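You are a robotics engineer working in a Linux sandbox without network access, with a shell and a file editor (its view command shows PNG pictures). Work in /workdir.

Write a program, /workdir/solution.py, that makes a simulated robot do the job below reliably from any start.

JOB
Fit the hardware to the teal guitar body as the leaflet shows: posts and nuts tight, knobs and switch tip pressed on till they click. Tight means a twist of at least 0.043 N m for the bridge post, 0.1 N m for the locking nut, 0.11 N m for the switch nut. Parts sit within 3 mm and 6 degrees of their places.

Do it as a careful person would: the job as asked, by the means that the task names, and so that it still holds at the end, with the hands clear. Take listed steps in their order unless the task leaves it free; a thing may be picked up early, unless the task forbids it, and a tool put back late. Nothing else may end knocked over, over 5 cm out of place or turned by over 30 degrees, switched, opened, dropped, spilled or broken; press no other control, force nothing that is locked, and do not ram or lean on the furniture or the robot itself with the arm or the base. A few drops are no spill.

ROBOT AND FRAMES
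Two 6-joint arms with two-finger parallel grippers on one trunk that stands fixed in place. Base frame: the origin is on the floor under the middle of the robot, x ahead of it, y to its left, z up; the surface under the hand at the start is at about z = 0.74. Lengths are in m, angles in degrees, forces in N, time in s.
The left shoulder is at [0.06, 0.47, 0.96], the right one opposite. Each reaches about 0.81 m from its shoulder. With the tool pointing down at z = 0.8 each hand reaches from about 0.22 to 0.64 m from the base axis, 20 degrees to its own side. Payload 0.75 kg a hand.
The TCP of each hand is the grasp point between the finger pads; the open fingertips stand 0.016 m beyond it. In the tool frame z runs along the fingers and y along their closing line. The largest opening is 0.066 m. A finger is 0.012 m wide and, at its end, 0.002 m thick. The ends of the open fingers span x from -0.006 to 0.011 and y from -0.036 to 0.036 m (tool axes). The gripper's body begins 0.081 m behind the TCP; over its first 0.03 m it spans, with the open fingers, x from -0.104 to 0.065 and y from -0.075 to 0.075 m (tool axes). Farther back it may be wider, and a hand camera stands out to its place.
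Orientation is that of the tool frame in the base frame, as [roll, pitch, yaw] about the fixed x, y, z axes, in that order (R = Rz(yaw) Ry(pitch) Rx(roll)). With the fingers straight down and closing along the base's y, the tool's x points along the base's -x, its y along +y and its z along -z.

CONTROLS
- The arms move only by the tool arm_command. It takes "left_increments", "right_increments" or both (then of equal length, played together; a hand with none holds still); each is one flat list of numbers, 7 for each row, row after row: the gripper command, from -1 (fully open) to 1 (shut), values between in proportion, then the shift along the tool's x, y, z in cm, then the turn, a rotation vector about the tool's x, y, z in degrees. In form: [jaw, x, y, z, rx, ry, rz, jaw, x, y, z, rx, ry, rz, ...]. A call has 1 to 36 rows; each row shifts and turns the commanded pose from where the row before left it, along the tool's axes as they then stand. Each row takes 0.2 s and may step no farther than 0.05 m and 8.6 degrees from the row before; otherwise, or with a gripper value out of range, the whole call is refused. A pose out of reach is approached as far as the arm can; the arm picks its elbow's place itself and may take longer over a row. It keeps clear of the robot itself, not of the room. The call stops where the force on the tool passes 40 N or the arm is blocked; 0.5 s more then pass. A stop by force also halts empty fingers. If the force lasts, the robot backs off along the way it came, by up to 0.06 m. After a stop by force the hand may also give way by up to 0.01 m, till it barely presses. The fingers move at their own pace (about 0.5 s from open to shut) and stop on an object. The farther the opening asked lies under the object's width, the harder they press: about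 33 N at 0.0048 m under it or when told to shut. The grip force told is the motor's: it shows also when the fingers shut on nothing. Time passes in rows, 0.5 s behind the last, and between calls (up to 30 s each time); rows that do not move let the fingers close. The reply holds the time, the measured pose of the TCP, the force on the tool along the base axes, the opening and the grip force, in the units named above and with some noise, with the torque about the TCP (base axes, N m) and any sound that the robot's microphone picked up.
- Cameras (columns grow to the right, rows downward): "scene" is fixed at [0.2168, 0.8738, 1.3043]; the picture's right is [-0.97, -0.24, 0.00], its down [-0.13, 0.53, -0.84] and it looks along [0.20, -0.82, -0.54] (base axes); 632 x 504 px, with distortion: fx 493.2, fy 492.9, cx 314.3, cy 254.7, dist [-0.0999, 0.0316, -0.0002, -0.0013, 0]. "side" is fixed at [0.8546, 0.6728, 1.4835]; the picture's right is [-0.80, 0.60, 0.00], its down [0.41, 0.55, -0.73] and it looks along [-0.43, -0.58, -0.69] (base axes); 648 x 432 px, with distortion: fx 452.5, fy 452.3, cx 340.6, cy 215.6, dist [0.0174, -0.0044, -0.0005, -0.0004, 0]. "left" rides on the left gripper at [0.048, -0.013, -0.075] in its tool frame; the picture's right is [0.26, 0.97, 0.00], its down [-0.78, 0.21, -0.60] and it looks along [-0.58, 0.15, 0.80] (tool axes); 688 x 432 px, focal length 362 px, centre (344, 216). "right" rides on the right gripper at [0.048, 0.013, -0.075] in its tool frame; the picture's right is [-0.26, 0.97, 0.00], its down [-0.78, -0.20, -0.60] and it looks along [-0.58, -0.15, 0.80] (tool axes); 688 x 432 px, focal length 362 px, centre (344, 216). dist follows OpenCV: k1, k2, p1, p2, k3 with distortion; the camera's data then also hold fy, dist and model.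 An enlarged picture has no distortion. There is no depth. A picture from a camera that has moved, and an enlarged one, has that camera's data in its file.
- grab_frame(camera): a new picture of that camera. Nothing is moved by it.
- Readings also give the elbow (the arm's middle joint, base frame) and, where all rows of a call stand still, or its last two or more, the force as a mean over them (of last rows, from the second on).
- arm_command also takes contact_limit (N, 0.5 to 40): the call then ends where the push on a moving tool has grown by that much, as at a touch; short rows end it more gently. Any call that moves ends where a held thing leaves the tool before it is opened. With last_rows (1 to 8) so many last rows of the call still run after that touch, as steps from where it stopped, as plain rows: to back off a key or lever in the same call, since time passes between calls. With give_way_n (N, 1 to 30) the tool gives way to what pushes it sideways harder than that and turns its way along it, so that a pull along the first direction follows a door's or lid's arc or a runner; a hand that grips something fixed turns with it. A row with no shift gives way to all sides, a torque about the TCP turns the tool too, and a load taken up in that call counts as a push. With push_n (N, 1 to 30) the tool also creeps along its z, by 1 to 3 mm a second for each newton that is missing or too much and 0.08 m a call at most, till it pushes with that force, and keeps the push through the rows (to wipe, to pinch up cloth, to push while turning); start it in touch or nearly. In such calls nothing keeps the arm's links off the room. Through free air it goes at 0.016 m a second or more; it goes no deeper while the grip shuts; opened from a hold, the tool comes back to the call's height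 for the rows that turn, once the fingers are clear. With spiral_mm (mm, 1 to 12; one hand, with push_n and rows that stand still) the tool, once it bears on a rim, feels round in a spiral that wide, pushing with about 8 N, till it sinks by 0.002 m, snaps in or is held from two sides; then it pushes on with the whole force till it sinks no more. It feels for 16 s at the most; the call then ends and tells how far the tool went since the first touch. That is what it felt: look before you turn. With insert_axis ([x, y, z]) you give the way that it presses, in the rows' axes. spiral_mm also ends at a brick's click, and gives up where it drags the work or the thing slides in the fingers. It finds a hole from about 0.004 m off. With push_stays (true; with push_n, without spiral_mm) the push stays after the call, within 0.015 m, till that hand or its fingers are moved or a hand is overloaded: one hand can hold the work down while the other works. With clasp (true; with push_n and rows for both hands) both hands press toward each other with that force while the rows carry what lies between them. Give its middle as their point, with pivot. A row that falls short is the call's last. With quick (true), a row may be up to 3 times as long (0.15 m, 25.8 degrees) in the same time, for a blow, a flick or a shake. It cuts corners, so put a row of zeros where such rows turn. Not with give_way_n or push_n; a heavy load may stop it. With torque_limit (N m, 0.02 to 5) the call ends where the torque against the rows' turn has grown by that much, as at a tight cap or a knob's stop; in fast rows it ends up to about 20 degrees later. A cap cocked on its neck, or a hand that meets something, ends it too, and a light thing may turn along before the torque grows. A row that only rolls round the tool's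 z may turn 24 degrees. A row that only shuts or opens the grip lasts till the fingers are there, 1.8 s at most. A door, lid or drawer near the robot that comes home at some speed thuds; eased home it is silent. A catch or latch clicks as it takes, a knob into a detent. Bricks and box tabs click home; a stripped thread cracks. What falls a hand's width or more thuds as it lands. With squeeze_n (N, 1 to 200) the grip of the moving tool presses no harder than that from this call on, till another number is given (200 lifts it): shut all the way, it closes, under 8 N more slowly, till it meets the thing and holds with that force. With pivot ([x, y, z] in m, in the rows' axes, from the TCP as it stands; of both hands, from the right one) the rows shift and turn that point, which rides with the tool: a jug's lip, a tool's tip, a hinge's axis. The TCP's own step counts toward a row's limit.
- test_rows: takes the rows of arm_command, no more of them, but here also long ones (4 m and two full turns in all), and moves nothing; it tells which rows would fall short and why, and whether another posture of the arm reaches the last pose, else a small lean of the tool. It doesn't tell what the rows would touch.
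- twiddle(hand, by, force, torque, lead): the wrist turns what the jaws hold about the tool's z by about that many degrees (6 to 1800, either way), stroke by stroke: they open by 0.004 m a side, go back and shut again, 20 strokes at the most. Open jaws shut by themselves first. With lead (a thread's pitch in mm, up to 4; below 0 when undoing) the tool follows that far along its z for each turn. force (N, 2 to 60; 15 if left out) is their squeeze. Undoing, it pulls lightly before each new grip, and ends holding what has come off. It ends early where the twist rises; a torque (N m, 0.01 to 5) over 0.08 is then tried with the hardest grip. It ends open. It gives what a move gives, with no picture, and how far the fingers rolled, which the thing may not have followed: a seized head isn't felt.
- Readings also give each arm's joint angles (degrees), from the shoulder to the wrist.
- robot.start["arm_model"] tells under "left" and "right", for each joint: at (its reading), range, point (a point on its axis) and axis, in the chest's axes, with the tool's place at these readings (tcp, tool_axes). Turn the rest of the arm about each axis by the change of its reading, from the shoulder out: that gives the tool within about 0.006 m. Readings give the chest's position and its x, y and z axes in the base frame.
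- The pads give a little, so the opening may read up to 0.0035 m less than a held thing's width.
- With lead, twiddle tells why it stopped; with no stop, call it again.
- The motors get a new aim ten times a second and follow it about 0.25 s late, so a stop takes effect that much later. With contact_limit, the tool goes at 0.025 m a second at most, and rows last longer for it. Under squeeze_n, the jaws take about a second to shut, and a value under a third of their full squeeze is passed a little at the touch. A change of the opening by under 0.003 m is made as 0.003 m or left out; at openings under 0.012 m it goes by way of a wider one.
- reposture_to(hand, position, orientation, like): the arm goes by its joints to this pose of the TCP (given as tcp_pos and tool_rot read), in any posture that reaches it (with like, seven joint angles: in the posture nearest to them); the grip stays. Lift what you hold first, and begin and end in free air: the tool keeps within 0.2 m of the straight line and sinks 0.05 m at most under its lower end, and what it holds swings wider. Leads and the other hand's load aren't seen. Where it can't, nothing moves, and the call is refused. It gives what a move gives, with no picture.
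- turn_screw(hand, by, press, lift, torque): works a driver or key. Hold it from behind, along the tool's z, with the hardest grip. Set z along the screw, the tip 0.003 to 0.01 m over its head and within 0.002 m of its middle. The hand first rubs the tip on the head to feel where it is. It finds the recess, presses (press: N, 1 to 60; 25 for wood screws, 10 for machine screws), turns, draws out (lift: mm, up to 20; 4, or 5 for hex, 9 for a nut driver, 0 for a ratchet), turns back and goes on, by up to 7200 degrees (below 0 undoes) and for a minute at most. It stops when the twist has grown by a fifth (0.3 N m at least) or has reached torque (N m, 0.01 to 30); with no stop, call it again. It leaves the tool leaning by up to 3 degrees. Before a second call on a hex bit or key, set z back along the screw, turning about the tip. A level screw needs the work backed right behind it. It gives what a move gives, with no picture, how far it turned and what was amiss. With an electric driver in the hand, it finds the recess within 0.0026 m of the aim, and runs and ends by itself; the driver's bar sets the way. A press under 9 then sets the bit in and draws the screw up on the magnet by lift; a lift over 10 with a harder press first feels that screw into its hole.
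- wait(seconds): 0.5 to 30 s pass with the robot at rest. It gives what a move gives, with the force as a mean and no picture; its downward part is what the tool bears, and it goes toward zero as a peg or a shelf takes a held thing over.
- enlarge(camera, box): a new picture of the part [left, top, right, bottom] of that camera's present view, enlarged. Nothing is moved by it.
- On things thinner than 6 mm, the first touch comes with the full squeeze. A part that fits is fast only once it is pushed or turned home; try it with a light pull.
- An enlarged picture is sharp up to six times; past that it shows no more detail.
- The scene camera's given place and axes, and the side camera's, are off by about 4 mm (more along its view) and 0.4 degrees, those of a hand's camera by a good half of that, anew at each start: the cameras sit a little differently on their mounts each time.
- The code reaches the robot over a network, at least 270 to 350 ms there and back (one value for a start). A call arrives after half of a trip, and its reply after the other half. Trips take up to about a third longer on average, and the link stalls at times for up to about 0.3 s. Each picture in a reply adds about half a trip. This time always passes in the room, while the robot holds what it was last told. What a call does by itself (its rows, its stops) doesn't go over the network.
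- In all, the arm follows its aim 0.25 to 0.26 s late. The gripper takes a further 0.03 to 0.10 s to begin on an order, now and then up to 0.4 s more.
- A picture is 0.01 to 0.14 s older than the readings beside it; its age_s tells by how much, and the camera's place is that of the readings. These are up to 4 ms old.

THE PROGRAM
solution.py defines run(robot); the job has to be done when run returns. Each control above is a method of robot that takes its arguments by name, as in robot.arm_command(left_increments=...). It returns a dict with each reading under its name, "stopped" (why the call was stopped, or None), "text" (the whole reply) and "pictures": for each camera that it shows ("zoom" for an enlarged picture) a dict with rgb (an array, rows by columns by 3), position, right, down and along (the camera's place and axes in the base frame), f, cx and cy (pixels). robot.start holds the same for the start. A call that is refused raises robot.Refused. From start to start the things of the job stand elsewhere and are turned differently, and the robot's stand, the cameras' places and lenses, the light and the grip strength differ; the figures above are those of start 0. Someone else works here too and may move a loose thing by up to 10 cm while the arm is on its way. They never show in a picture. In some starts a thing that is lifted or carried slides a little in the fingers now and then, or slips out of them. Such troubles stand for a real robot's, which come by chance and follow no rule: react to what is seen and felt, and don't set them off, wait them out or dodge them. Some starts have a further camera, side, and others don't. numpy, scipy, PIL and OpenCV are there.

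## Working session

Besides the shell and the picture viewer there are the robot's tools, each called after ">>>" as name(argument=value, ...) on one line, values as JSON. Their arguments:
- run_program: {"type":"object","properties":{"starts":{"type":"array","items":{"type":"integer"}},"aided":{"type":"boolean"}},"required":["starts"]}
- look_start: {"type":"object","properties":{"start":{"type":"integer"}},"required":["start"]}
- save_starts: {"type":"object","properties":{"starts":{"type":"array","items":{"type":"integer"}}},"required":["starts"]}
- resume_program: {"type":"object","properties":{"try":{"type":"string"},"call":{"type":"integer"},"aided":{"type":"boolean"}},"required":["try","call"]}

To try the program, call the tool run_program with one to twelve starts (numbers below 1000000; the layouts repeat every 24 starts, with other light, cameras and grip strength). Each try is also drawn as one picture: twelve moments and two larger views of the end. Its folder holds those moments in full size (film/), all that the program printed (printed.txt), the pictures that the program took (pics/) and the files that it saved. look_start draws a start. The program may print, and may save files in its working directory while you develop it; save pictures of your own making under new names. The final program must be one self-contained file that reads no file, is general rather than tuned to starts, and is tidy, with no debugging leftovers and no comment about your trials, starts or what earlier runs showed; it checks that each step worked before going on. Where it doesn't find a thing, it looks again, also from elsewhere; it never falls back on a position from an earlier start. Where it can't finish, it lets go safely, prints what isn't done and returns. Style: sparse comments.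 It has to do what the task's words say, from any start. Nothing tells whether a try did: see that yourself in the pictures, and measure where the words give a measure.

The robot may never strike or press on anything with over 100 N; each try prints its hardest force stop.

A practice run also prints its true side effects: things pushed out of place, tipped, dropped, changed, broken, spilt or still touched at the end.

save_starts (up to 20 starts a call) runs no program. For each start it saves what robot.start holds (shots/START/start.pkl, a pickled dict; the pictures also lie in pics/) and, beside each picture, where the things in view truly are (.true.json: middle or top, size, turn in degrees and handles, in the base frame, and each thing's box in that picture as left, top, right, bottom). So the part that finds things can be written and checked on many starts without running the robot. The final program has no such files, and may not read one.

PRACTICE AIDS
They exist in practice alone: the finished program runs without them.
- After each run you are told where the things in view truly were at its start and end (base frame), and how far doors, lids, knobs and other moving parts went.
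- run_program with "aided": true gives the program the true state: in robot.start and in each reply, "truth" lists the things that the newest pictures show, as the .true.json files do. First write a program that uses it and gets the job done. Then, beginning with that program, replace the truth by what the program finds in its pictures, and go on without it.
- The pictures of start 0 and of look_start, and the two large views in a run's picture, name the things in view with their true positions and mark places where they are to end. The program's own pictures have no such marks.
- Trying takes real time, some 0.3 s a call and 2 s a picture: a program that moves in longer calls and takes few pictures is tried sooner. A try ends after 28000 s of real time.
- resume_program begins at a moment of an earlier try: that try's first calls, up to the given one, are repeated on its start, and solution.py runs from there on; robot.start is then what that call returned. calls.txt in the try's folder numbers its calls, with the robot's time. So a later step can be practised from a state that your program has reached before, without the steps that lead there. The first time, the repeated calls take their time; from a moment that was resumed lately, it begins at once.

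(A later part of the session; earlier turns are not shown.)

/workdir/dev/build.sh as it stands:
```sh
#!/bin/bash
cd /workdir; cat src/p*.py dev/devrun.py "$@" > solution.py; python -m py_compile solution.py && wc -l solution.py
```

```bash
cd /workdir && wc -l src/p*.py && cat dev/x3.py && cat dev/mk.py
```

```text
   420 src/p1_core.py
   266 src/p2_vision.py
   100 src/p3_models.py
   161 src/p4_calibrate.py
   219 src/p5_world.py
   136 src/p6_motion.py
   320 src/p7_find.py
   264 src/p8_plan.py
   432 src/p9_skills.py
   162 src/pA_job.py
  2480 total

def fingerprint(start):
    return tuple(np.round(start['pictures']['scene']['position'], 3).tolist())
def shape_name(s):
    if isinstance(s, Above): return (shape_name(s.shape), s.z / MM)
    return next((k for k, v in globals().items() if v is s), None)
TAG = ['']
def brief(r):
    if isinstance(r, Kind): return r.name
    if isinstance(r, Pose): return 'P%s tilt %.1f yaw %.1f' % (np.round(r.p / MM, 1), angle_between(r.axis, UP), bearing(r.R[:, 0]))
    if isinstance(r, Place): return 'Place(%s)' % brief(r.pose)
    if isinstance(r, Arm): return r.side
    if isinstance(r, (tuple, list)): return '(' + ', '.join(brief(x) for x in r) + ')'
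    if isinstance(r, np.ndarray) and r.ndim: return str(np.round(r / MM, 2))
    if isinstance(r, (float, np.floating)): return '%.4g' % r
    return str(r)
def trace(name, extra=None):
    f = globals()[name]
    def g(*a, **k):
        TAG.append(name); t = NOW[0]
        try:
            r = f(*a, **k)
            say('  ' * (len(TAG) - 2) + name, '%.0fs' % (NOW[0] - t), '' if r is None else brief(r), extra(*a) if extra else '')
            return r
        except Trouble as e:
            say('  ' * (len(TAG) - 2) + name, 'TROUBLE', e); raise
        finally: TAG.pop()
    globals()[name] = g
def instrument():
    look, fit0, nudge = Arm.look, fit, Arm.nudge
    def look2(self, *a, **k):
        p = look(self, *a, **k)
        if TAG[-1] != 'take_bearings': p.idx = len(SHOTS); keep(TAG[-1], p, fits=[])
        return p
    Arm.look = look2
    def fit2(pictures, shape, *a, **k):
        r = fit0(pictures, shape, *a, **k)
        if len(pictures) == 1 and hasattr(pictures[0], 'idx'):
            SHOTS[pictures[0].idx]['fits'].append((shape_name(shape), r[0].p, r[0].R, r[1], r[2], a[0].p, a[0].R))
        return r
    globals()['fit'] = fit2
    def nudge2(self, point, shift, *a, **k):
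        p = self.tool() @ point; r = nudge(self, point, shift, *a, **k)
        say('          nudge', shift / MM, 'got', (self.tool() @ point - p) / MM, 'strain', self.strain() / MM, 'F', self.force); return r
    Arm.nudge = nudge2
    rev = revolve
    def revolve2(arm, tool, axis, angles, rise=0., push=0.):
        rev(arm, tool, axis, angles, rise, push)
        if rise <= 0: say('          revolve %.0f..%.0f' % (angles[0], angles[-1]), 'lag', deg(arm.aim - arm.q), 'tq %.3f' % arm.torque[2], arm.force, 'open %.1f sq %.0f' % (arm.opening / MM, arm.squeeze), 'at', (arm.tool() @ PAD - axis) / MM)
    globals()['revolve'] = revolve2
    bear0 = bear
    def bear2(arm, point, R, force):
        p = arm.tool() @ point; bear0(arm, point, R, force)
        say('          bear %.1f' % force, 'got', (arm.tool() @ point - p) / MM, 'z %.1f' % ((arm.tool() @ point)[2] / MM), 'turn', deg(rotvec(arm.tool().R @ R.T)), 'F', arm.force, 'lead', deg(arm.aim - arm.q))
    globals()['bear'] = bear2
    hand = lambda arm: 'q%s open %.1f sq %.0f' % (np.round(deg(arm.q)), arm.opening / MM, arm.squeeze)
    trace('spot', lambda arm, part, *a: 's%d was %s' % (len(SHOTS) - 1, brief(part.pose)))
    trace('check_load', lambda arm: 's%d grip %s axis %s %s' % (len(SHOTS) - 1, (arm.held.grip.p - PAD) / MM, arm.held.grip.axis, hand(arm)))
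    trace('aim_by', lambda *a: 's%d' % (len(SHOTS) - 1))
    trace('home', lambda arm, point, goal, *a: 'miss %s' % ((goal - arm.tool() @ point) / MM))
    trace('set_yaw', lambda arm, pose, *a: 'miss %s turn %s' % ((pose.p - arm.tool().p) / MM, deg(rotvec(pose.R @ arm.tool().R.T))))
    trace('travel', lambda arm, *a: arm.side + ' ' + hand(arm))
    trace('plan_take', lambda w, part, *a: part.kind.name)
    ass = assign
    def assign2(world, found):
        before = [p for p in world.parts if p.pose is None]; ass(world, found)
        say('      assign', len(found), 'top', [(k.name, round(m)) for m, p, k in sorted(found, key=lambda f: -f[0])[:2]], '->', [(p.kind.name, brief(Pose(p.middle(), p.pose.R))) for p in before if p.pose is not None])
    globals()['assign'] = assign2
    trace('follow_body', lambda w, arm: brief(w.body))
    for n in 'take_bearings touch_down settle plan_place stir lift_off lay_down inspect hunt sink put press start_thread pick set_down fit_part recover search examine best_stroke screw let_go'.split(): trace(n)
class Done(Exception): pass
GROUPS = [(POSTS, BRIDGES), (SPACERS, TAILPIECES, NUTS), (PICKUPS, RINGS), (WASHERS, SWITCH_NUTS, TIPS)]
DEADLINE, DROP = [1e9], [0]
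def name_of(kind): return [k for k, v in globals().items() if v is kind][0]
def dropping(rng):
    play0, set_down0 = Arm.play, set_down
    def play(self, path, **o):
        if not (DROP[0] == 2 and self.held): return play0(self, path, **o)
        DROP[0] = 0; rows = self.rows(path); n = int(np.clip(len(rows) * rng.uniform(0.45, 0.9), 3, 36)); rows = rows[:n]
        for r in rows[-2:]: r[0] = float(1 - 2 * min(self.opening + 0.02, WIDE) / WIDE)
        self.bot.call('arm_command', **{self.side + '_increments': np.ravel(rows).tolist()}); self.reset(); self.grip(0.)
        say('DROPPED', self.held.kind.name, brief(self.tool() @ self.held.grip)); return dict(stopped='dropped')
    def set_down2(world, arm, place, is_seat, rng):
        if not is_seat: return set_down0(world, arm, place, is_seat, rng)
        if not DROP[0]: raise Done
        part = arm.held; cost = rate_place(arm, world.obstacles(), part.kind, place, part.hold())[:, 0]
        goal = stances(part.kind, place.pose)[cost.argmin()] @ part.grip.inv + UP * (place.clear + 0.025) + heading(rng.uniform(0, 360)) * 0.03
        DROP[0] = 2; travel(arm, arm.reach(goal), world.obstacles())
    Arm.play = play; globals()['set_down'] = set_down2
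def drop_loop(world, rng):
    dropping(rng); steps = list({kind: i for i, (kind, _) in reversed(list(enumerate(seats(world))))}.items())
    steps += [s for s in steps if s[0] in (TAILPIECES, BRIDGES)]
    for i in rng.permutation(len(steps)):
        kind, step = steps[i]
        for trial in range(2):
            t = NOW[0]; DEADLINE[0] = t + 480; DROP[0] = 1; say('=====', name_of(kind), 'drop')
            try: fit_part(world, step, rng); say('RESULT', name_of(kind), 'fitted?', round(NOW[0] - t)); break
            except Done: say('RESULT', name_of(kind), 'ok', round(NOW[0] - t))
            except (Trouble, TimeoutError) as e: say('RESULT', name_of(kind), 'FAILED', round(NOW[0] - t), e); break
            finally: open('state_%d.bin' % NOW[1], 'wb').write(save_state(world)); dump()
            if NOW[0] > LIMIT - 300: break
        DEADLINE[0] = 1e9; DROP[0] = 0
        for arm in world.bot.arms:
            if arm.held:
                try: part = arm.held; lay_down(world, arm); part.fitted = True
                except Trouble: recover(world)
        for part in world.parts:
            if part.kind is kind and part.pose is None and part.last is not None: part.pose = part.last
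            if part.kind is kind: part.fitted = False; part.moved = 0
        if NOW[0] > LIMIT - 300: break
def main(robot):
    bot = Bot(robot); key = fingerprint(robot.start); n, tasks = TASKS.get(key, (-1, ['ALL']))
    instrument()
    if n in STATES:
        world = load_state(bot, base64.b64decode(STATES[n]))
        if 'resume' in tasks:
            for arm, jaw, aim, bias in zip(bot.arms, *[world.saved[k] for k in ('jaw', 'aim', 'bias')]): arm.jaw, arm.aim, arm.bias = jaw, aim, bias
        else:
            for arm in bot.arms: arm.reset(); arm.move([PARK])
    else:
        TAG.append('survey'); world = survey(bot); TAG.pop(); open('state.bin', 'wb').write(save_state(world))
        for p in world.parts: say(p.kind.name, None if p.pose is None else (p.middle() / MM, round(angle_between(p.pose.axis, UP))))
    rng = np.random.default_rng(0); call0 = Bot.call
    def limited(self, name, **kw):
        if NOW[0] > min(LIMIT, DEADLINE[0]) and name in ('enlarge', 'grab_frame'): raise TimeoutError
        return call0(self, name, **kw)
    Bot.call = limited; skip = []
    if 'DROPS' in tasks: drop_loop(world, np.random.default_rng(n + LIMIT))
    for step in range(20):
        try: kind, seat = next(itertools.islice(seats(world), step, None))
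        except Exception: break
        name = name_of(kind)
        if (tasks.count(name) or 'ALL' in tasks) and kind not in skip and NOW[0] < LIMIT:
            if name in tasks: tasks.remove(name)
            say('=====', name); t = NOW[0]; DEADLINE[0] = t + 750
            try: fit_part(world, step, rng); say('RESULT', name, 'ok', round(NOW[0] - t))
            except (Trouble, TimeoutError) as e:
                say('RESULT', name, 'FAILED', round(NOW[0] - t), e); DEADLINE[0] = 1e9; withdraw(world)
                skip += [kind] + [k for g in GROUPS if kind in g for k in g[g.index(kind):]]
            open('state_%d.bin' % NOW[1], 'wb').write(save_state(world)); dump()
    withdraw(world)
    import resource; r = resource.getrusage(resource.RUSAGE_SELF); say('USAGE', r.ru_maxrss // 1024, 'MB', round(r.ru_utime + r.ru_stime), 's')
# usage: mk.py LIMIT driver.py 7:POSTS,POSTS 16:KNOBS ...
import sys,pickle,base64,os,subprocess,numpy as np
T={};S={}
for a in sys.argv[3:]:
    n,t=a.split(':')[:2]; n=int(n); st=pickle.load(open('/workdir/shots/%d/start.pkl'%n,'rb'))
    T[tuple(np.round(st['pictures']['scene']['position'],3).tolist())]=(n,t.split(','))
    f=a.split(':')[2] if a.count(':')>1 else '/workdir/states/%d.bin'%n
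    if os.path.exists(f): S[n]=base64.b64encode(open(f,'rb').read()).decode()
open('/tmp/tasks.py','w').write('\nLIMIT=%s\nTASKS=%r\nSTATES=%r\n'%(sys.argv[1],T,S))
subprocess.run(['/workdir/dev/build.sh','dev/state.py',*sys.argv[2].split(','),'/tmp/tasks.py'])
```

```bash
cd /workdir && cat src/p1*.py src/p5*.py src/p6*.py
```

```text
"""Fits the hardware to the teal guitar body in the order of the leaflet."""
import itertools

import cv2
import numpy as np
from scipy.sparse import coo_matrix
from scipy.sparse.csgraph import connected_components
from scipy.spatial.distance import cdist
from scipy.spatial.transform import Rotation

MM = 0.001
UP = np.array([0., 0., 1.])
JOINTS = [0, 1, 3, 4, 5, 6]
WIDE = 0.066
BENCH = 0.74
rad, deg, norm = np.radians, np.degrees, np.linalg.norm


class Trouble(Exception):
    """A step did not work and may be tried again."""


def require(condition, complaint):
    if not condition:
        raise Trouble(complaint)


# ---------------------------------------------------------------- geometry

def unit(v):
    v = np.asarray(v, float)
    return v / np.maximum(norm(v, axis=-1, keepdims=True), 1e-12)


def turn(v):
    return Rotation.from_rotvec(v).as_matrix()


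def rotvec(R):
    return Rotation.from_matrix(R).as_rotvec()


def about(k, angle):
    c, s = np.cos(angle), np.sin(angle)
    i, j = (k + 1) % 3, (k + 2) % 3
    R = np.zeros(np.shape(angle) + (3, 3))
    R[..., k, k], R[..., i, i], R[..., j, j], R[..., j, i], R[..., i, j] = 1, c, c, s, -s
    return R


def flip(R):
    return np.swapaxes(R, -1, -2)


def apply(R, v):
    return (R @ np.asarray(v, float)[..., None])[..., 0]


def square(M):
    U, _, V = np.linalg.svd(M)
    return U @ V


def heading(a):
    return about(2, rad(a))[..., 0]


def bearing(v):
    return deg(np.arctan2(v[..., 1], v[..., 0]))


def wrap(a):
    return (a + 180) % 360 - 180


def angle_between(a, b):
    return deg(np.arccos(np.clip(np.sum(unit(a) * unit(b), -1), -1, 1)))


def hand_axes(yaw=0., lean=0., roll=0.):
    """Fingers down and swung forward by lean, the camera looking toward the bearing yaw."""
    return about(2, rad(yaw)) @ about(0, rad(roll)) @ about(1, rad(180 - np.asarray(lean, float)))


class Pose:
    def __init__(self, p=(0, 0, 0), R=np.eye(3)):
        self.p, self.R = np.array(p, float), np.array(R, float)

    def __matmul__(self, other):
        if isinstance(other, Pose):
            return Pose(self.p + apply(self.R, other.p), self.R @ other.R)
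        return self.p + apply(self.R, other)

    def __add__(self, shift):
        return Pose(self.p + shift, self.R)

    def __getitem__(self, i):
        shape = np.broadcast_shapes(self.p.shape[:-1], self.R.shape[:-2])
        return Pose(np.broadcast_to(self.p, shape + (3,))[i], np.broadcast_to(self.R, shape + (3, 3))[i])

    @property
    def inv(self):
        return Pose(-apply(flip(self.R), self.p), flip(self.R))

    @property
    def axis(self):
        return self.R[..., 2]

    def turned(self, R, point):
        return Pose(point + apply(R, self.p - point), R @ self.R)


# ---------------------------------------------------------------- pictures

def gradients(rgb):
    gx, gy = (cv2.Sobel(rgb, cv2.CV_32F, *d, scale=1 / 8) for d in ((1, 0), (0, 1)))
    return np.dstack([cv2.transform(a * b, np.full((1, 3), 1 / 3)) for a, b in ((gx, gx), (gx, gy), (gy, gy))])


class Picture:
    copies = {}

    def __init__(self, rgb, f, centre, pose):
        self.rgb, self.f, self.c, self.pose = rgb, f, np.array(centre, float), pose
        self.fingers, self.levels = [], {}

    def project(self, X):
        c = (np.asarray(X) - self.pose.p) @ self.pose.R
        return c[..., :2] / np.maximum(c[..., 2:], 1e-4) * self.f + self.c

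    def ray(self, uv):
        uv = (np.asarray(uv, float) - self.c) / self.f
        return np.concatenate([uv, np.ones_like(uv[..., :1])], -1) @ self.pose.R.T

    def on_level(self, uv, z):
        d = self.ray(uv)
        return self.pose.p + d * (z - self.pose.p[2]) / np.minimum(d[..., 2:], -1e-3)

    def grain(self, X):
        """Size of a pixel at X."""
        return max((X - self.pose.p) @ self.pose.axis, 0.02) / self.f

    def free(self):
        """Mask of what the fingers leave in view."""
        if 'free' not in self.levels:
            mask = np.zeros(self.rgb.shape[:2], np.uint8)
            mask[2:-2, 2:-2] = 1
            for corners in self.fingers:
                uv = np.clip(corners[:, :2] / np.maximum(corners[:, 2:], 5 * MM) * self.f + self.c, -3e4, 3e4)
                cv2.fillConvexPoly(mask, cv2.convexHull(uv.astype(np.int32)), 0)
            self.levels['free'] = mask
        return self.levels['free']

    def sees(self, X):
        uv = np.round(self.project(X)).astype(int)
        h, w = self.rgb.shape[:2]
        return self.free()[np.clip(uv[..., 1], 0, h - 1), np.clip(uv[..., 0], 0, w - 1)] > 0

    def shrunk(self, factor):
        """A smaller copy that carries its colour gradients; the latest copies are kept."""
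        key = self, max(0, int(round(2 * np.log2(factor))))
        small = self.copies.pop(key, None)
        if small is None:
            s = 2 ** (-key[1] / 2)
            whole = max(1, int(0.5 / s))
            rows, columns = np.array(self.rgb.shape[:2]) // whole
            coarse = cv2.resize(self.rgb[:rows * whole, :columns * whole].astype(np.float32), (columns, rows), interpolation=cv2.INTER_AREA)
            blurred, shift = cv2.GaussianBlur(coarse, (0, 0), 0.8 / s / whole), s * (whole - 1) / 2
            frame, size = np.array([[s * whole, 0, shift], [0, s * whole, shift]]), (int(self.rgb.shape[1] * s), int(self.rgb.shape[0] * s))
            small = Picture(cv2.warpAffine(blurred, frame, size, borderMode=cv2.BORDER_REPLICATE), self.f * s, self.c * s, None)
            small.fingers, small.tensor = self.fingers, gradients(small.rgb)
            while sum(p.rgb.size for p in self.copies.values()) > 3e6 or len(self.copies) > 60:
                del self.copies[next(iter(self.copies))]
        small.pose, self.copies[key] = self.pose, small
        return small


# ---------------------------------------------------------------- arms

class Arm:
    LOW = rad([-120, -60, 22, -140, 12, -169])
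    HIGH = rad([120, 70.5, 150, 140, 122, 169])
    STIFFNESS = np.array([245, 245, 245, 120, 140, 10])

    def __init__(self, bot, side):
        self.bot, self.side, self.sign = bot, side, 1 if side == 'right' else -1
        start = bot.robot.start
        model = start['arm_model'][side]
        points, q = np.array(model['point']), rad(model['at'])[JOINTS]
        self.shoulder = points[1] + start['chest position']
        upper = points[3] - points[1]
        self.links = norm(upper), norm(points[5] - points[3]), norm(model['tcp'] - points[5])
        self.crank = np.arctan2(upper @ heading(deg(self.sign * q[0])), upper[2]) - q[1]
        tool = Pose(np.add(model['tcp'], start['chest position']), square(np.array(model['tool_axes']).T))
        self.lens = tool.inv @ camera_pose(start['pictures'][side])
        self.offset, self.mount = np.zeros(6), np.zeros(6)
        self.jaw, self.held = -1., None
        self.read(start)
        self.aim, self.bias = self.q.copy(), np.zeros((2, 6))

    def skeleton(self, q):
        swing = about(2, self.sign * q[..., 0])
        elbow = self.shoulder + self.links[0] * (swing @ about(1, q[..., 1] + self.crank))[..., 2]
        R = swing @ about(1, q[..., 1] + q[..., 2])
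        wrist = elbow + self.links[1] * R[..., 2]
        R = R @ about(2, self.sign * q[..., 3]) @ about(1, q[..., 4]) @ about(2, self.sign * q[..., 5])
        return elbow, wrist, Pose(wrist + self.links[2] * R[..., 2], R)

    def forward(self, q):
        return self.skeleton(np.asarray(q))[2]

    def inverse(self, pose):
        a, b, c = self.links
        w = pose.p - c * pose.axis - self.shoulder
        swing, d = np.arctan2(w[..., 1], w[..., 0]), norm(w, axis=-1)
        bend = np.arccos(np.clip((d * d - a * a - b * b) / (2 * a * b), -1, 1))
        lift = np.arccos(w[..., 2] / d) - np.arctan2(b * np.sin(bend), a + b * np.cos(bend))
        M = flip(about(2, swing) @ about(1, lift + bend)) @ pose.R
        return np.stack([self.sign * swing, lift - self.crank, bend + self.crank,
                         self.sign * np.arctan2(M[..., 1, 2], M[..., 0, 2]), np.arccos(np.clip(M[..., 2, 2], -1, 1)),
                         self.sign * np.arctan2(M[..., 2, 1], -M[..., 2, 0])], -1)

    def tool(self, q=None):
        """Where the tool truly is at these readings."""
        return self.forward((self.q if q is None else q) + self.offset)

    def solve(self, pose):
        return self.inverse(pose) - self.offset

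    def reach(self, pose):
        """Like solve, but leans the tool about its fingertips by as much as keeps the elbow bent."""
        a, b, c = self.links
        for _ in range(3):
            wrist = pose.p - c * pose.axis - self.shoulder
            hinge = np.cross(pose.axis, unit(wrist))
            excess = norm(wrist, axis=-1, keepdims=True) - norm([a + b * np.cos(rad(26) - self.crank), b * np.sin(rad(26) - self.crank)])
            pose = pose.turned(turn(unit(hinge) * np.clip(excess / (c + PAD[2]), 0, 0.1)), pose @ PAD)
        return np.clip(self.solve(pose), self.LOW - rad(4), self.HIGH - rad(1))

    def room(self, q):
        """Degrees to the nearest joint limit, or about so many to where the wrist would meet the trunk."""
        reach = self.links[0] * np.sin(q[..., 1:2] + self.crank) + self.links[1] * np.sin(q[..., 1:2] + q[..., 2:3])
        wrist = self.shoulder + reach * heading(deg(self.sign * q[..., 0]))
        return np.minimum(deg(np.minimum(q - self.LOW, self.HIGH - q).min(-1)), 500 * (norm(wrist[..., :2], axis=-1) - 0.18))

    def eye(self):
        return Pose(self.lens.p + self.mount[:3], turn(self.mount[3:]) @ self.lens.R)

    def jacobian(self, q):
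        here, there = self.forward(q), self.forward(q + 1e-5 * np.eye(6))
        return np.c_[there.p - here.p, rotvec(there.R @ here.R.T)].T / 1e-5

    def leverage(self, q, point):
        """How each joint moves a point of the tool."""
        J = self.jacobian(q + self.offset)
        return J[:3] + np.cross(J[3:].T, self.tool(q).R @ point).T

    def read(self, reply):
        s = self.side
        q = rad(reply[s + '_joint angles'])[JOINTS]
        pose = self.forward(q)
        seen = Rotation.from_euler('xyz', reply[s + '_tool_rot'], degrees=True).as_matrix()
        weight = np.array([8, 8, 8, 1, 1, 1.])
        miss = np.r_[reply[s + '_tcp_pos'] - pose.p, rotvec(seen @ pose.R.T)]
        A = np.vstack([self.jacobian(q) * weight[:, None], np.eye(6)])
        self.q = q + np.linalg.lstsq(A, np.r_[miss * weight, np.zeros(6)], rcond=None)[0]
        self.opening, self.squeeze = reply[s + '_opening'], reply[s + '_grip_force']
        self.force = np.array(reply.get(s + '_mean force', reply[s + '_contact_force']))
        self.torque = np.array(reply[s + '_torque'])

    def rows(self, path):
        """Tool increments along a list of joint aims; a number in the list sets the jaw's opening."""
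        rows = []
        for q in path:
            if np.ndim(q) == 0:
                self.jaw = float(np.clip(1 - 2 * q / WIDE, -1, 1))
                continue
            n = 1
            while True:
                poses = self.forward(np.linspace(self.aim, q, n + 1))
                steps = poses[:-1].inv @ poses[1:]
                if norm(steps.p, axis=1).max() < (0.03 if self.held else 0.049) and deg(norm(rotvec(steps.R), axis=1)).max() < 8.5:
                    break
                n += 1
            rows += np.c_[np.full(n, self.jaw), steps.p * 100, deg(rotvec(steps.R))].tolist()
            self.aim = np.array(q)
        return rows

    def play(self, path, **options):
        rows = self.rows(path)
        for i in range(0, len(rows), 36):
            reply = self.bot.call('arm_command', **{self.side + '_increments': np.ravel(rows[i:i + 36]).tolist()}, **options)
            if reply['stopped'] or self.side + ' hand out of reach' in reply['text']:
                self.jaw = rows[i:i + 36][-1][0]
                self.reset()
                break
        return reply

    def relax(self):
        """Takes the aim back, so that it just holds the arm where it is."""
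        self.play([self.q + self.lags(self.q).mean(0)])

    def reset(self):
        """Like relax, by an absolute pose: the robot's aim drifts away from the sum of many increments."""
        self.bias = 0 * self.bias
        self.aim = self.q + self.lags(self.q).mean(0)
        pose = self.forward(self.aim)
        try:
            self.bot.call('reposture_to', hand=self.side, position=pose.p.tolist(), like=np.insert(deg(self.aim), 2, 0).tolist(),
                          orientation=Rotation.from_matrix(pose.R).as_euler('xyz', degrees=True).tolist())
        except self.bot.robot.Refused as refusal:
            print(refusal)

    def lags(self, q):
        """How far each joint's aim must lead to turn it down and to turn it up, for sag and friction."""
        reach = norm((self.skeleton(q)[1] - self.shoulder)[:2])
        sag = rad([0, -0.32 - 1.9 * reach, -0.55, 0, -0.12, 0])
        friction = rad([0.25, 0.42 + 0.85 * reach, 0.42, 0.14, 0.1, 0.33])
        return np.array([sag - friction, sag + friction]) + self.bias

    def strain(self):
        """How far the aim lies beyond the tool, more than sag and friction account for."""
        lead = self.aim - self.q
        return self.jacobian(self.q)[:3] @ (lead - np.clip(lead, *self.lags(self.q)))

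    def learn(self, before, gain):
        moved = np.array([self.q - before < -rad(0.08), self.q - before > rad(0.08)])
        miss = np.clip(self.aim - self.q - self.lags(self.q), -rad(0.5), rad(0.5)) * moved
        self.bias = self.bias + gain * (0.6 * miss + 0.4 * miss.sum(0))

    def move(self, goals, gain=0., rest=1, push=0.):
        """Goes through joint goals, aiming ahead of each and pushing straight down by push; a number among them sets the jaw's opening."""
        path, before, last, lead = [], self.q, self.q, self.aim - self.q
        for goal in goals:
            if np.ndim(goal):
                down, up = self.lags(goal)
                lead = np.where(abs(goal - last) < rad(0.03), np.clip(lead, down, up), np.where(goal > last, up, down))
                before, last, goal = last, goal, goal + lead - (push and push * self.leverage(goal, PAD)[2] / self.STIFFNESS)
            path.append(goal)
        reply = self.play(path + path[-1:] * rest)
        if not reply['stopped']:
            self.learn(self.q - (last - before) * 3, gain)
        return reply

    def nudge(self, point, shift, way, gain=0.5, give=1.5 * MM):
        """Shifts a point of the tool without turning the aim, which keeps the robot's own solver steady.

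        The three big joints are aimed through their dead bands; along way the point may miss by about give."""
        J = self.jacobian(self.aim)
        follow = np.vstack([np.eye(3), -np.linalg.solve(J[3:, 3:], J[3:, :3])])
        J = self.leverage(self.q, point)
        weight = (np.eye(3) - np.outer(way, way)) / (0.3 * MM) + np.outer(way, way) / give
        down, up = self.lags(self.q)[:, :3]
        lead = np.clip((self.aim - self.q)[:3], down, up)
        steps, best = np.arange(-60, 61) / 60 * (rad(2.2) + 4 * norm(shift)), np.zeros(3)
< truncated lines 356-488 >
...(score, radius, least=0.):
    found = np.argwhere((score >= cv2.dilate(score, disc(radius))) & (score > least))
    return sorted(map(tuple, found), key=lambda at: -score[at])


def disc(radius):
    return cv2.getStructuringElement(cv2.MORPH_ELLIPSE, (2 * int(radius) + 1,) * 2)


def best_views(pictures, X, count):
    shown = [p for p in pictures if p.sees(X)]
    return sorted(shown, key=lambda p: norm(p.pose.p - X) + norm((p.pose.p - X)[:2]))[:count]


# ---------------------------------------------------------------- the room

def tint(rgb):
    """Two hue coordinates and the brightness, all logarithmic."""
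    logs = np.log(cv2.blur(rgb, (3, 3)) + np.float32(8))
    return cv2.transform(logs, np.array([[1, -1, 0], [0, 1, -1], [0.33, 0.33, 0.33]]))


def bare_masks(pictures, body, mat):
    """For each picture of one camera, the pixels that show the body, the mat or the main colour of a stretch of bench."""
    chart, table = Chart(0, 4 * MM), body.p[2] - BODY_DEPTH
    x, y, _ = np.moveaxis(chart.point(np.dstack(np.indices(chart.shape))) - body.p, 2, 0)
    outline = body @ (BODY_OUTLINE * MM)
    on_body, on_mat = chart.inside(outline), chart.inside(mat @ (MAT_OUTLINE * MM), 0.008)
    stretches = [(chart.inside(outline, 0.06) & ~chart.inside(outline, 0.03), x < 1, 0.12),
                 ((abs(x) < 0.15) & (abs(y - 0.5) < 0.08), y > 0.37, 0.07), ((abs(x) < 0.2) & (y < -0.78), y < -0.65, 0.15)]
    pixels = np.dstack(np.indices(pictures[0].rgb.shape[:2])[::-1, ::2, ::2])
    views = [(tint(p.rgb)[::2, ::2], p.free()[::2, ::2] > 0, chart.index(p.on_level(pixels, table))) for p in pictures]
    usual = [np.median(np.vstack([c[free & sample[at]] for c, free, at in views] + [[(9, 9, 9)]]), 0) for sample, _, _ in stretches]
    for picture, (colour, free, at) in zip(pictures, views):
        bare = on_body[chart.index(picture.on_level(pixels, body.p[2]))] | on_mat[at]
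        for (_, stretch, leeway), c in zip(stretches, usual):
            bare |= stretch[at] & (norm((colour - c)[..., :2], axis=2) < leeway) & (abs(colour[..., 2] - c[2] + 0.25) < 0.65)
        mask = cv2.morphologyEx(cv2.morphologyEx(np.uint8(free & bare) * 255, cv2.MORPH_OPEN, disc(2)), cv2.MORPH_CLOSE, disc(2))
        yield cv2.resize(mask, picture.rgb.shape[1::-1])


def carve(pictures, body, mat):
    """Heights of whatever stands about: a place is clear from where the bench can be seen through it."""
    table = body.p[2] - BODY_DEPTH
    groups = [[p for p in pictures if p.arm is arm] for arm in dict.fromkeys(p.arm for p in pictures)]
    masks = [pair for group in groups for pair in zip(group, bare_masks(group, body, mat))]
    chart = Chart(0, 4 * MM)
    heights = np.full(chart.shape, 1.1, np.float32)
    for chart.z in table + np.array([220, 190, 160, 135, 115, 100, 85, 70, 55, 40, 28, 16, 0]) * MM:
        votes = sum((chart.warp(p, mask) > 200) * (chart.steepness(p) > 0.35) for p, mask in masks)
        heights[votes >= 2] = chart.z
    bare = cv2.morphologyEx(np.uint8(heights < table + MM), cv2.MORPH_OPEN, disc(4))
    rows = bare.argmax(0)[bare.any(0)]
    front = int(np.percentile(rows, 30))
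    heights[:front + 3] = table
    return cv2.morphologyEx(heights, cv2.MORPH_OPEN, disc(2)), chart.point((front, 0))[0]


class World:
    """What stands on the bench, as maps of heights: floor is what things can lie on, known adds the fixtures, ground the clutter."""

    def __init__(self, bot, body, mat, pictures):
        self.bot, self.chart, self.parts, self.vain_grasps, self.stand, self.body_checked = bot, Chart(0, MM), [], [], None, False
        self.hull, self.front = carve(pictures, body, mat)
        self.build(body, mat)

    def support(self, X):
        return max(float(self.floor[self.chart.index(X)]), self.table)

    def clear_away(self, shape, pose):
        """Takes a thing that is known by its shape out of the unknown obstacles."""
        self.hull[Chart(0, 4 * MM).inside(footprint(shape, pose), 0.014)] = 0

    def stamp(self, heights, points):
        np.maximum.at(heights, self.chart.index(points), np.float32(points[:, 2]))

    def build(self, body, mat):
        self.body, self.mat, self.table = body, mat, body.p[2] - BODY_DEPTH
        chart, outline = self.chart, body @ (BODY_OUTLINE * MM)
        self.floor = np.full(chart.shape, self.table, np.float32)
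        self.floor[:chart.index((self.front + 0.01, 0))[0]] -= 0.1
        self.floor[:, chart.index(mat @ (0, 0.145, 0))[1]:] -= 2 * MM
        self.floor[chart.inside(outline, 0.014)] = self.table + 7 * MM
        self.floor[chart.inside(mat @ (MAT_OUTLINE * MM))] = mat.p[2]
        for shape, at in MAT_STANDS:
            self.floor[chart.inside(mat @ ((shape.curves[0] + at) * MM))] = mat.p[2] + 8 * MM
        self.floor[chart.inside(outline)] = body.p[2]
        for hollow in HOLLOWS:
            self.floor[chart.inside(body @ (hollow * MM))] = body.p[2] + hollow[0, 2] * MM
        self.known = np.maximum(self.floor, np.float32(self.table))
        for pose, things in ((body, BODY_SOLIDS), (mat, MAT_SOLIDS)):
            for shape, at in things:
                self.stamp(self.known, pose @ (shape.cloud + np.array(at) * MM))
        for shape in STAND if self.stand else ():
            self.stamp(self.known, self.stand @ shape.cloud)
        clutter = cv2.resize(self.hull, chart.shape[::-1], interpolation=cv2.INTER_NEAREST)
        clutter[chart.inside(outline, 0.015) | chart.inside(mat @ (MAT_OUTLINE * MM))] = 0
        self.ground = np.maximum(clutter, self.known)
        self.ground[:chart.index((0.185, 0))[0]] = self.table + 0.1
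        for arm in self.bot.arms:
            self.ground[chart.inside(circle(*arm.shoulder, 0.11))] = arm.shoulder[2] + 0.04

    def with_parts(self, heights, without=None):
        heights = heights.copy()
        for part in self.parts:
            if part is not without and part.pose is not None:
                self.stamp(heights, part.pose @ part.kind.shape.cloud)
        return heights

    def obstacles(self, without=None):
        return Obstacles(self.chart, self.with_parts(self.ground, without))

    def admits(self, shape, pose):
        """Whether a thing could lie so: neither inside something known nor in the air."""
        X, heights = pose @ shape.cloud, self.with_parts(self.known)
        at = self.chart.index(X)
        sunk, afloat = X[:, 2] < heights[at] - 2 * MM, X[:, 2] > cv2.dilate(heights, disc(3))[at] + 7 * MM
        return sunk.mean() < 0.45 and not afloat.all()


def footprint(shape, pose):
    return cv2.convexHull(np.float32(pose @ shape.corners)[:, :2].copy())[:, 0]


class Obstacles:
    def __init__(self, chart, heights):
        self.chart = chart
        self.close, self.near = cv2.dilate(heights, disc(1)), cv2.dilate(heights, disc(3))
        self.wide = cv2.dilate(heights, np.ones((15, 15), np.uint8))
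        self.far = cv2.dilate(heights, np.ones((45, 45), np.uint8))

    def gap(self, heights, poses, points):
        """For each pose, the least height of these points over a map."""
        X = np.float32(points) @ np.float32(flip(poses.R)) + np.float32(poses.p)[:, None]
        return (X[..., 2] - heights[self.chart.index(X)]).min(1)

    def hand_gap(self, poses, opening, load=()):
        """The least height of the whole hand and its load over things, with a wide berth."""
        points = np.vstack([HAND, *both_fingers(FINGER, opening), *load])
        return self.gap(self.far, poses, points)

    def berth(self, path, points):
        """By how much points that ride along a path keep clearer than they must: at first as at its ends, then widely."""
        X = points @ flip(path.R) + path.p[:, None]
        gaps, wide_gaps = (X[..., 2] - heights[self.chart.index(X)] for heights in (self.wide, self.far))
        gone = norm((X - X[[0, -1], None])[..., :2], axis=-1)
        needed = np.minimum(np.where(gone < 0.03, gaps[[0, -1], None] + 0.3 * gone, 1).min(0), 8 * MM)
        return min((gaps - needed).min() + 2 * MM, (wide_gaps - 0.023)[gone.min(0) > 0.07].min(initial=1) / 30)

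    def hides(self, X, eye):
        along = X[..., None, :] + unit(eye - X)[..., None, :] * np.array([0.022, 0.035, 0.05, 0.07, 0.1])[:, None]
        return (along[..., 2] < self.near[self.chart.index(along)]).any(-1)


# ---------------------------------------------------------------- getting about

PARK = rad([5, -10, 95, 0, 85, 0])


def lifted(arm, q, height):
    return q - np.eye(6)[1] * height / norm((arm.tool(q).p - arm.shoulder)[:2])


def drawn_in(q):
    return np.r_[q[0], PARK[1:5], q[5]]


def travel(arm, goal, obstacles, opening=None):
    """Goes to joint angles by the lowest way that keeps a wide berth, setting the jaws meanwhile."""
    for other in arm.bot.arms:
        if other is not arm and abs(other.q - PARK).max() > 0.1 and goal is not PARK:
            travel(other, PARK, obstacles)
    tips = np.vstack([*both_fingers(FINGER[:8], max(arm.opening, opening or 0)), *arm.load()])
    points = np.vstack([HAND, *both_fingers(FINGER, max(arm.opening, opening or 0)), *arm.load()])
    ends = list(zip((arm.q, goal), obstacles.gap(obstacles.far, arm.tool(np.array([arm.q, goal])), tips)))
    ways = [[lifted(arm, q, np.clip(h - gap, 0, 0.25)) for q, gap in ends] for h in (0.03, 0.045, 0.06, 0.08, 0.11, 0.15, 0.2)]
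    ways += [[a, drawn_in(a), drawn_in(b), b] for a, b in ([arm.q, goal], ways[2], ways[4], ways[6])]
    best, best_gap = ways[-1], -1
    for way in [[]] + ways:
        stops = np.array([arm.q, *way, goal])
        qs = np.vstack([np.linspace(a, b, 2 + int(deg(abs(b - a).max()) / 1.3)) for a, b in zip(stops, stops[1:])])
        gap = obstacles.berth(arm.tool(qs), points) - (arm.room(stops[1:]).min() < -8)
        if gap > best_gap:
            best, best_gap = way, gap
        if gap > 0:
            break
    arm.bias = 0 * arm.bias
    stops = [q for q, before in zip([*best, goal], [arm.q, *best]) if q is goal or abs(q - before).max() > 0.01 for _ in range(2)]
    if opening:
        stops.insert(2 * (len(stops) > 2), opening)
    require(not arm.move(stops)['stopped'] and abs(arm.q - goal).max() < rad(5), 'the arm was stopped on its way')


def approach(arm, pose, obstacles, opening=None):
    """Travels to a pose from which fine work begins."""
    travel(arm, arm.reach(pose), obstacles, opening)
    arm.reset()


def clear_view(arm):
    if not arm.held and arm.opening < WIDE - 3 * MM:
        above = lifted(arm, arm.q, 0.05)
        arm.move([above, WIDE, above], rest=3)


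def line(arm, pose, gain=0.6, step=8 * MM):
    here = arm.tool()
    swing = rotvec(pose.R @ here.R.T)
    t = np.linspace(0, 1, 3 + int(max(norm(pose.p - here.p) / step, deg(norm(swing)) / 6)))[1:, None]
    qs = arm.reach(Pose(here.p + (pose.p - here.p) * t, turn(swing * t) @ here.R))
    require(not arm.move(qs, gain)['stopped'], 'the arm was stopped')


def in_view(arm, tools, X, margin):
    """Whether the hand camera shows the points X with a margin of so many pixels, from each of the tool's poses."""
    frame = Picture(np.zeros((432, 688, 3), np.uint8), 362, (344, 216), Pose())
    frame.fingers = arm.masks()
    cameras = (tools @ arm.eye()).inv
    room = cv2.distanceTransform(frame.free(), cv2.DIST_L2, 3)
    local = X @ flip(cameras.R) + cameras.p[:, None]
    u, v = np.moveaxis(np.clip(frame.project(local), 0, (687, 431)).astype(int), 2, 0)
    return room[v, u] * local[..., 2] / 362 > margin


def viewpoints(arm, targets, distances, obstacles, rng):
    """Joint angles from which the hand camera looks at one of the targets, drawn at random."""
    n = 2500
    R = hand_axes(rng.uniform(-180, 180, n), rng.uniform(-35, 45, n), rng.uniform(-25, 25, n))
    spot = arm.eye() @ (unit(rng.uniform((-0.2, -0.4, 1), (0.2, 0, 1), (n, 3))) * rng.uniform(*distances, (n, 1)))
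    poses = Pose(targets[rng.integers(len(targets), size=n)] - apply(R, spot), R)
    qs = arm.solve(poses)
    qs = qs[(arm.room(qs) > 8) & (abs(qs[:, 3]) < rad(75)) & (qs[:, 4] > rad(25))][:500]
    return qs[obstacles.hand_gap(arm.tool(qs), arm.opening) > 0.02]


def visit(arm, targets, half, views, distances, obstacles, most=99, stops=99):
    """Shows each target to the hand camera from several sides; at each stop yields those to be looked at."""
    clear_view(arm)
    targets = np.array(targets)
    qs = viewpoints(arm, targets, distances, obstacles, np.random.default_rng(arm.bot.calls))
    eye = (arm.tool(qs) @ arm.eye()).p[:, None]
    rays, far = unit(eye - targets), norm(eye - targets, axis=2)
    worth = in_view(arm, arm.tool(qs), targets, 0.7 * np.array(half)) & ~obstacles.hides(targets, eye)
    worth = worth * np.clip(5 * (rays[..., 2] - 0.6), 0, 1) * np.clip(8 - 5 * far / distances[1], 0, 1)
    count, plan = np.zeros(len(targets)), []
    while len(qs) and len(plan) < stops:
        gain = worth * (count < views) * (worth > 0.4)
        variety = np.min([np.minimum(deg(abs(qs - qs[i])[:, 3:].max(1)) / 90, 1) for i, _ in plan] + [np.ones(len(qs))], 0)
        i = (np.sort(gain)[:, -most:].sum(1) * (0.3 + variety)).argmax()
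        chosen = [k for k in np.argsort(count - gain[i]) if gain[i, k]][:most]
        if not chosen:
            break
        plan.append((i, chosen))
        count[chosen] += 1
        worth[:, chosen] *= np.minimum(angle_between(rays[:, chosen], rays[i, chosen]) / 40, 1)
    while plan:
        i, chosen = plan.pop(np.argmin([abs(qs[i] - arm.q).max() for i, _ in plan]))
        travel(arm, qs[i], obstacles)
        yield chosen


def close_ups(world, targets, half):
    """Enlarged pictures of each target from three sides, taken by the nearer arm."""
    pictures = [[] for _ in targets]
    for arm in world.bot.arms:
        own = [k for k, X in enumerate(targets) if world.bot.nearer(X) is arm]
        for chosen in visit(arm, [targets[k] for k in own], half, 3, (0.16, 0.24), world.obstacles()) if own else ():
            for k in chosen:
                pictures[own[k]].append(arm.look(targets[own[k]], half))
    return pictures


def sweep(arm):
    """Wide pictures of the bench on the arm's side, with the wrist turned many ways."""
    clear_view(arm)
    pictures = []
    for i, y in enumerate(np.arange(0.02, 0.7 if arm.side == 'right' else 0.6, 0.16)):
        for x in (0.29, 0.41, 0.53, 0.67)[::(-1) ** i]:
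            target, n = np.array([x, -arm.sign * y, 0.75]), len(pictures)
            twist, roll = ((-45, 12), (0, -15), (45, 0), (20, 18), (-20, -10))[n % 5]
            R = hand_axes(bearing(target - arm.shoulder), np.arange(-20, 50, 5), roll) @ about(2, rad(twist))
            poses = Pose(target - R @ (arm.eye() @ (unit([0, -0.3, 1]) * (0.26 + 0.04 * ((n + 1) % 3)))), R)
            qs = arm.solve(poses)
            for q in qs[(arm.room(qs) > 11) & (poses.p[:, 2] > 0.88)][:1]:
                arm.move([q], rest=2)
                pictures.append(arm.look())
    arm.move([PARK])
    return pictures
```

```bash
cd /workdir && sed -i 's/DEADLINE\[0\] = t + 750/DEADLINE[0] = t + 1000/' dev/x3.py && cat dev/dry.py | head -60 && (time OMP_NUM_THREADS=1 timeout 500 python dev/dry.py 18 2>&1 | tail -30)
```

```text
# kinematic dry run of solution.py: dry.py START
import sys,os,pickle,numpy as np
os.makedirs('/tmp/dry%s'%sys.argv[1],exist_ok=True); os.chdir('/tmp/dry%s'%sys.argv[1])
exec(compile(open('/workdir/solution.py').read(),'/workdir/solution.py','exec'))
class Robot:
    class Refused(Exception): pass
    def __init__(s,n):
        s.start=pickle.load(open('/workdir/shots/%d/start.pkl'%n,'rb')); s.t=0; s.b=Bot(s); s.open={'left':.066,'right':.066}
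        s.cmd={a.side:a.forward(a.q) for a in s.b.arms}
    def settle(s,a):
        aim=a.inverse(s.cmd[a.side]); d,u=a.lags(a.q); a.q=aim-np.clip(aim-a.q,d,u)
    def reply(s,stopped=None,text=''):
        r=dict(clock=s.t,stopped=stopped,text=text)
        for a in s.b.arms:
            P=a.forward(a.q); k=a.side+'_'
            r.update({k+'joint angles':np.insert(deg(a.q),2,0),k+'tool_rot':Rotation.from_matrix(P.R).as_euler('xyz',degrees=True),k+'tcp_pos':P.p,k+'opening':s.open[a.side],k+'grip_force':0,k+'contact_force':[0,0,0],k+'torque':[0,0,.25 if CUR[0] and (CUR[0].turned or 0)>1650 else .05]})
        return r
    def arm_command(s,**k):
        for a in s.b.arms:
            for row in np.reshape(k.get(a.side+'_increments',[]),(-1,7)):
                s.cmd[a.side]=s.cmd[a.side]@Pose(row[1:4]/100,turn(rad(row[4:]))); s.settle(a); s.t+=.2
                s.open[a.side]=(1-row[0])/2*.066 or CUR[0].width
        s.t+=.9; return s.reply('torque' if 'torque_limit' in k and np.random.rand()<.3 else None,'heard: snap' if CUR[0] and CUR[0].kind in (KNOBS,TIPS) and np.random.rand()<.3 else '')
    def reposture_to(s,hand,position,orientation,like):
        s.cmd[hand]=Pose(position,Rotation.from_euler('xyz',orientation,degrees=True).as_matrix()); s.settle(getattr(s.b,hand)); s.t+=1.2; return s.reply()
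    def pic(s,camera):
        a=getattr(s.b,camera); P=a.forward(a.q)@a.lens; s.t+=.55
        return dict(rgb=np.random.randint(100,110,(432,688,3)).astype(np.uint8),position=P.p,right=P.R[:,0],down=P.R[:,1],along=P.R[:,2],f=1000,cx=344,cy=216)
    def grab_frame(s,camera): return dict(pictures={camera:s.pic(camera)})
    def enlarge(s,camera,box): return dict(pictures={'zoom':s.pic(camera)})
CUR=[None]; plan0=plan_take; fit00=fit; TQ=[0]
def plan_take(w,part,*a): CUR[0]=part; return plan0(w,part,*a)
def fit(p,shape,pose,*a,**k): fit00(p,shape,pose,*a,**k); return pose,.8,1.
def slide(p,shape,pose,*a): return 1,pose
st0=start_thread
def start_thread(w,arm,*a): st0(w,arm,*a); return 90
run(Robot(int(sys.argv[1])))
real	0m5.231s
user	0m4.579s
sys	0m0.888s
```

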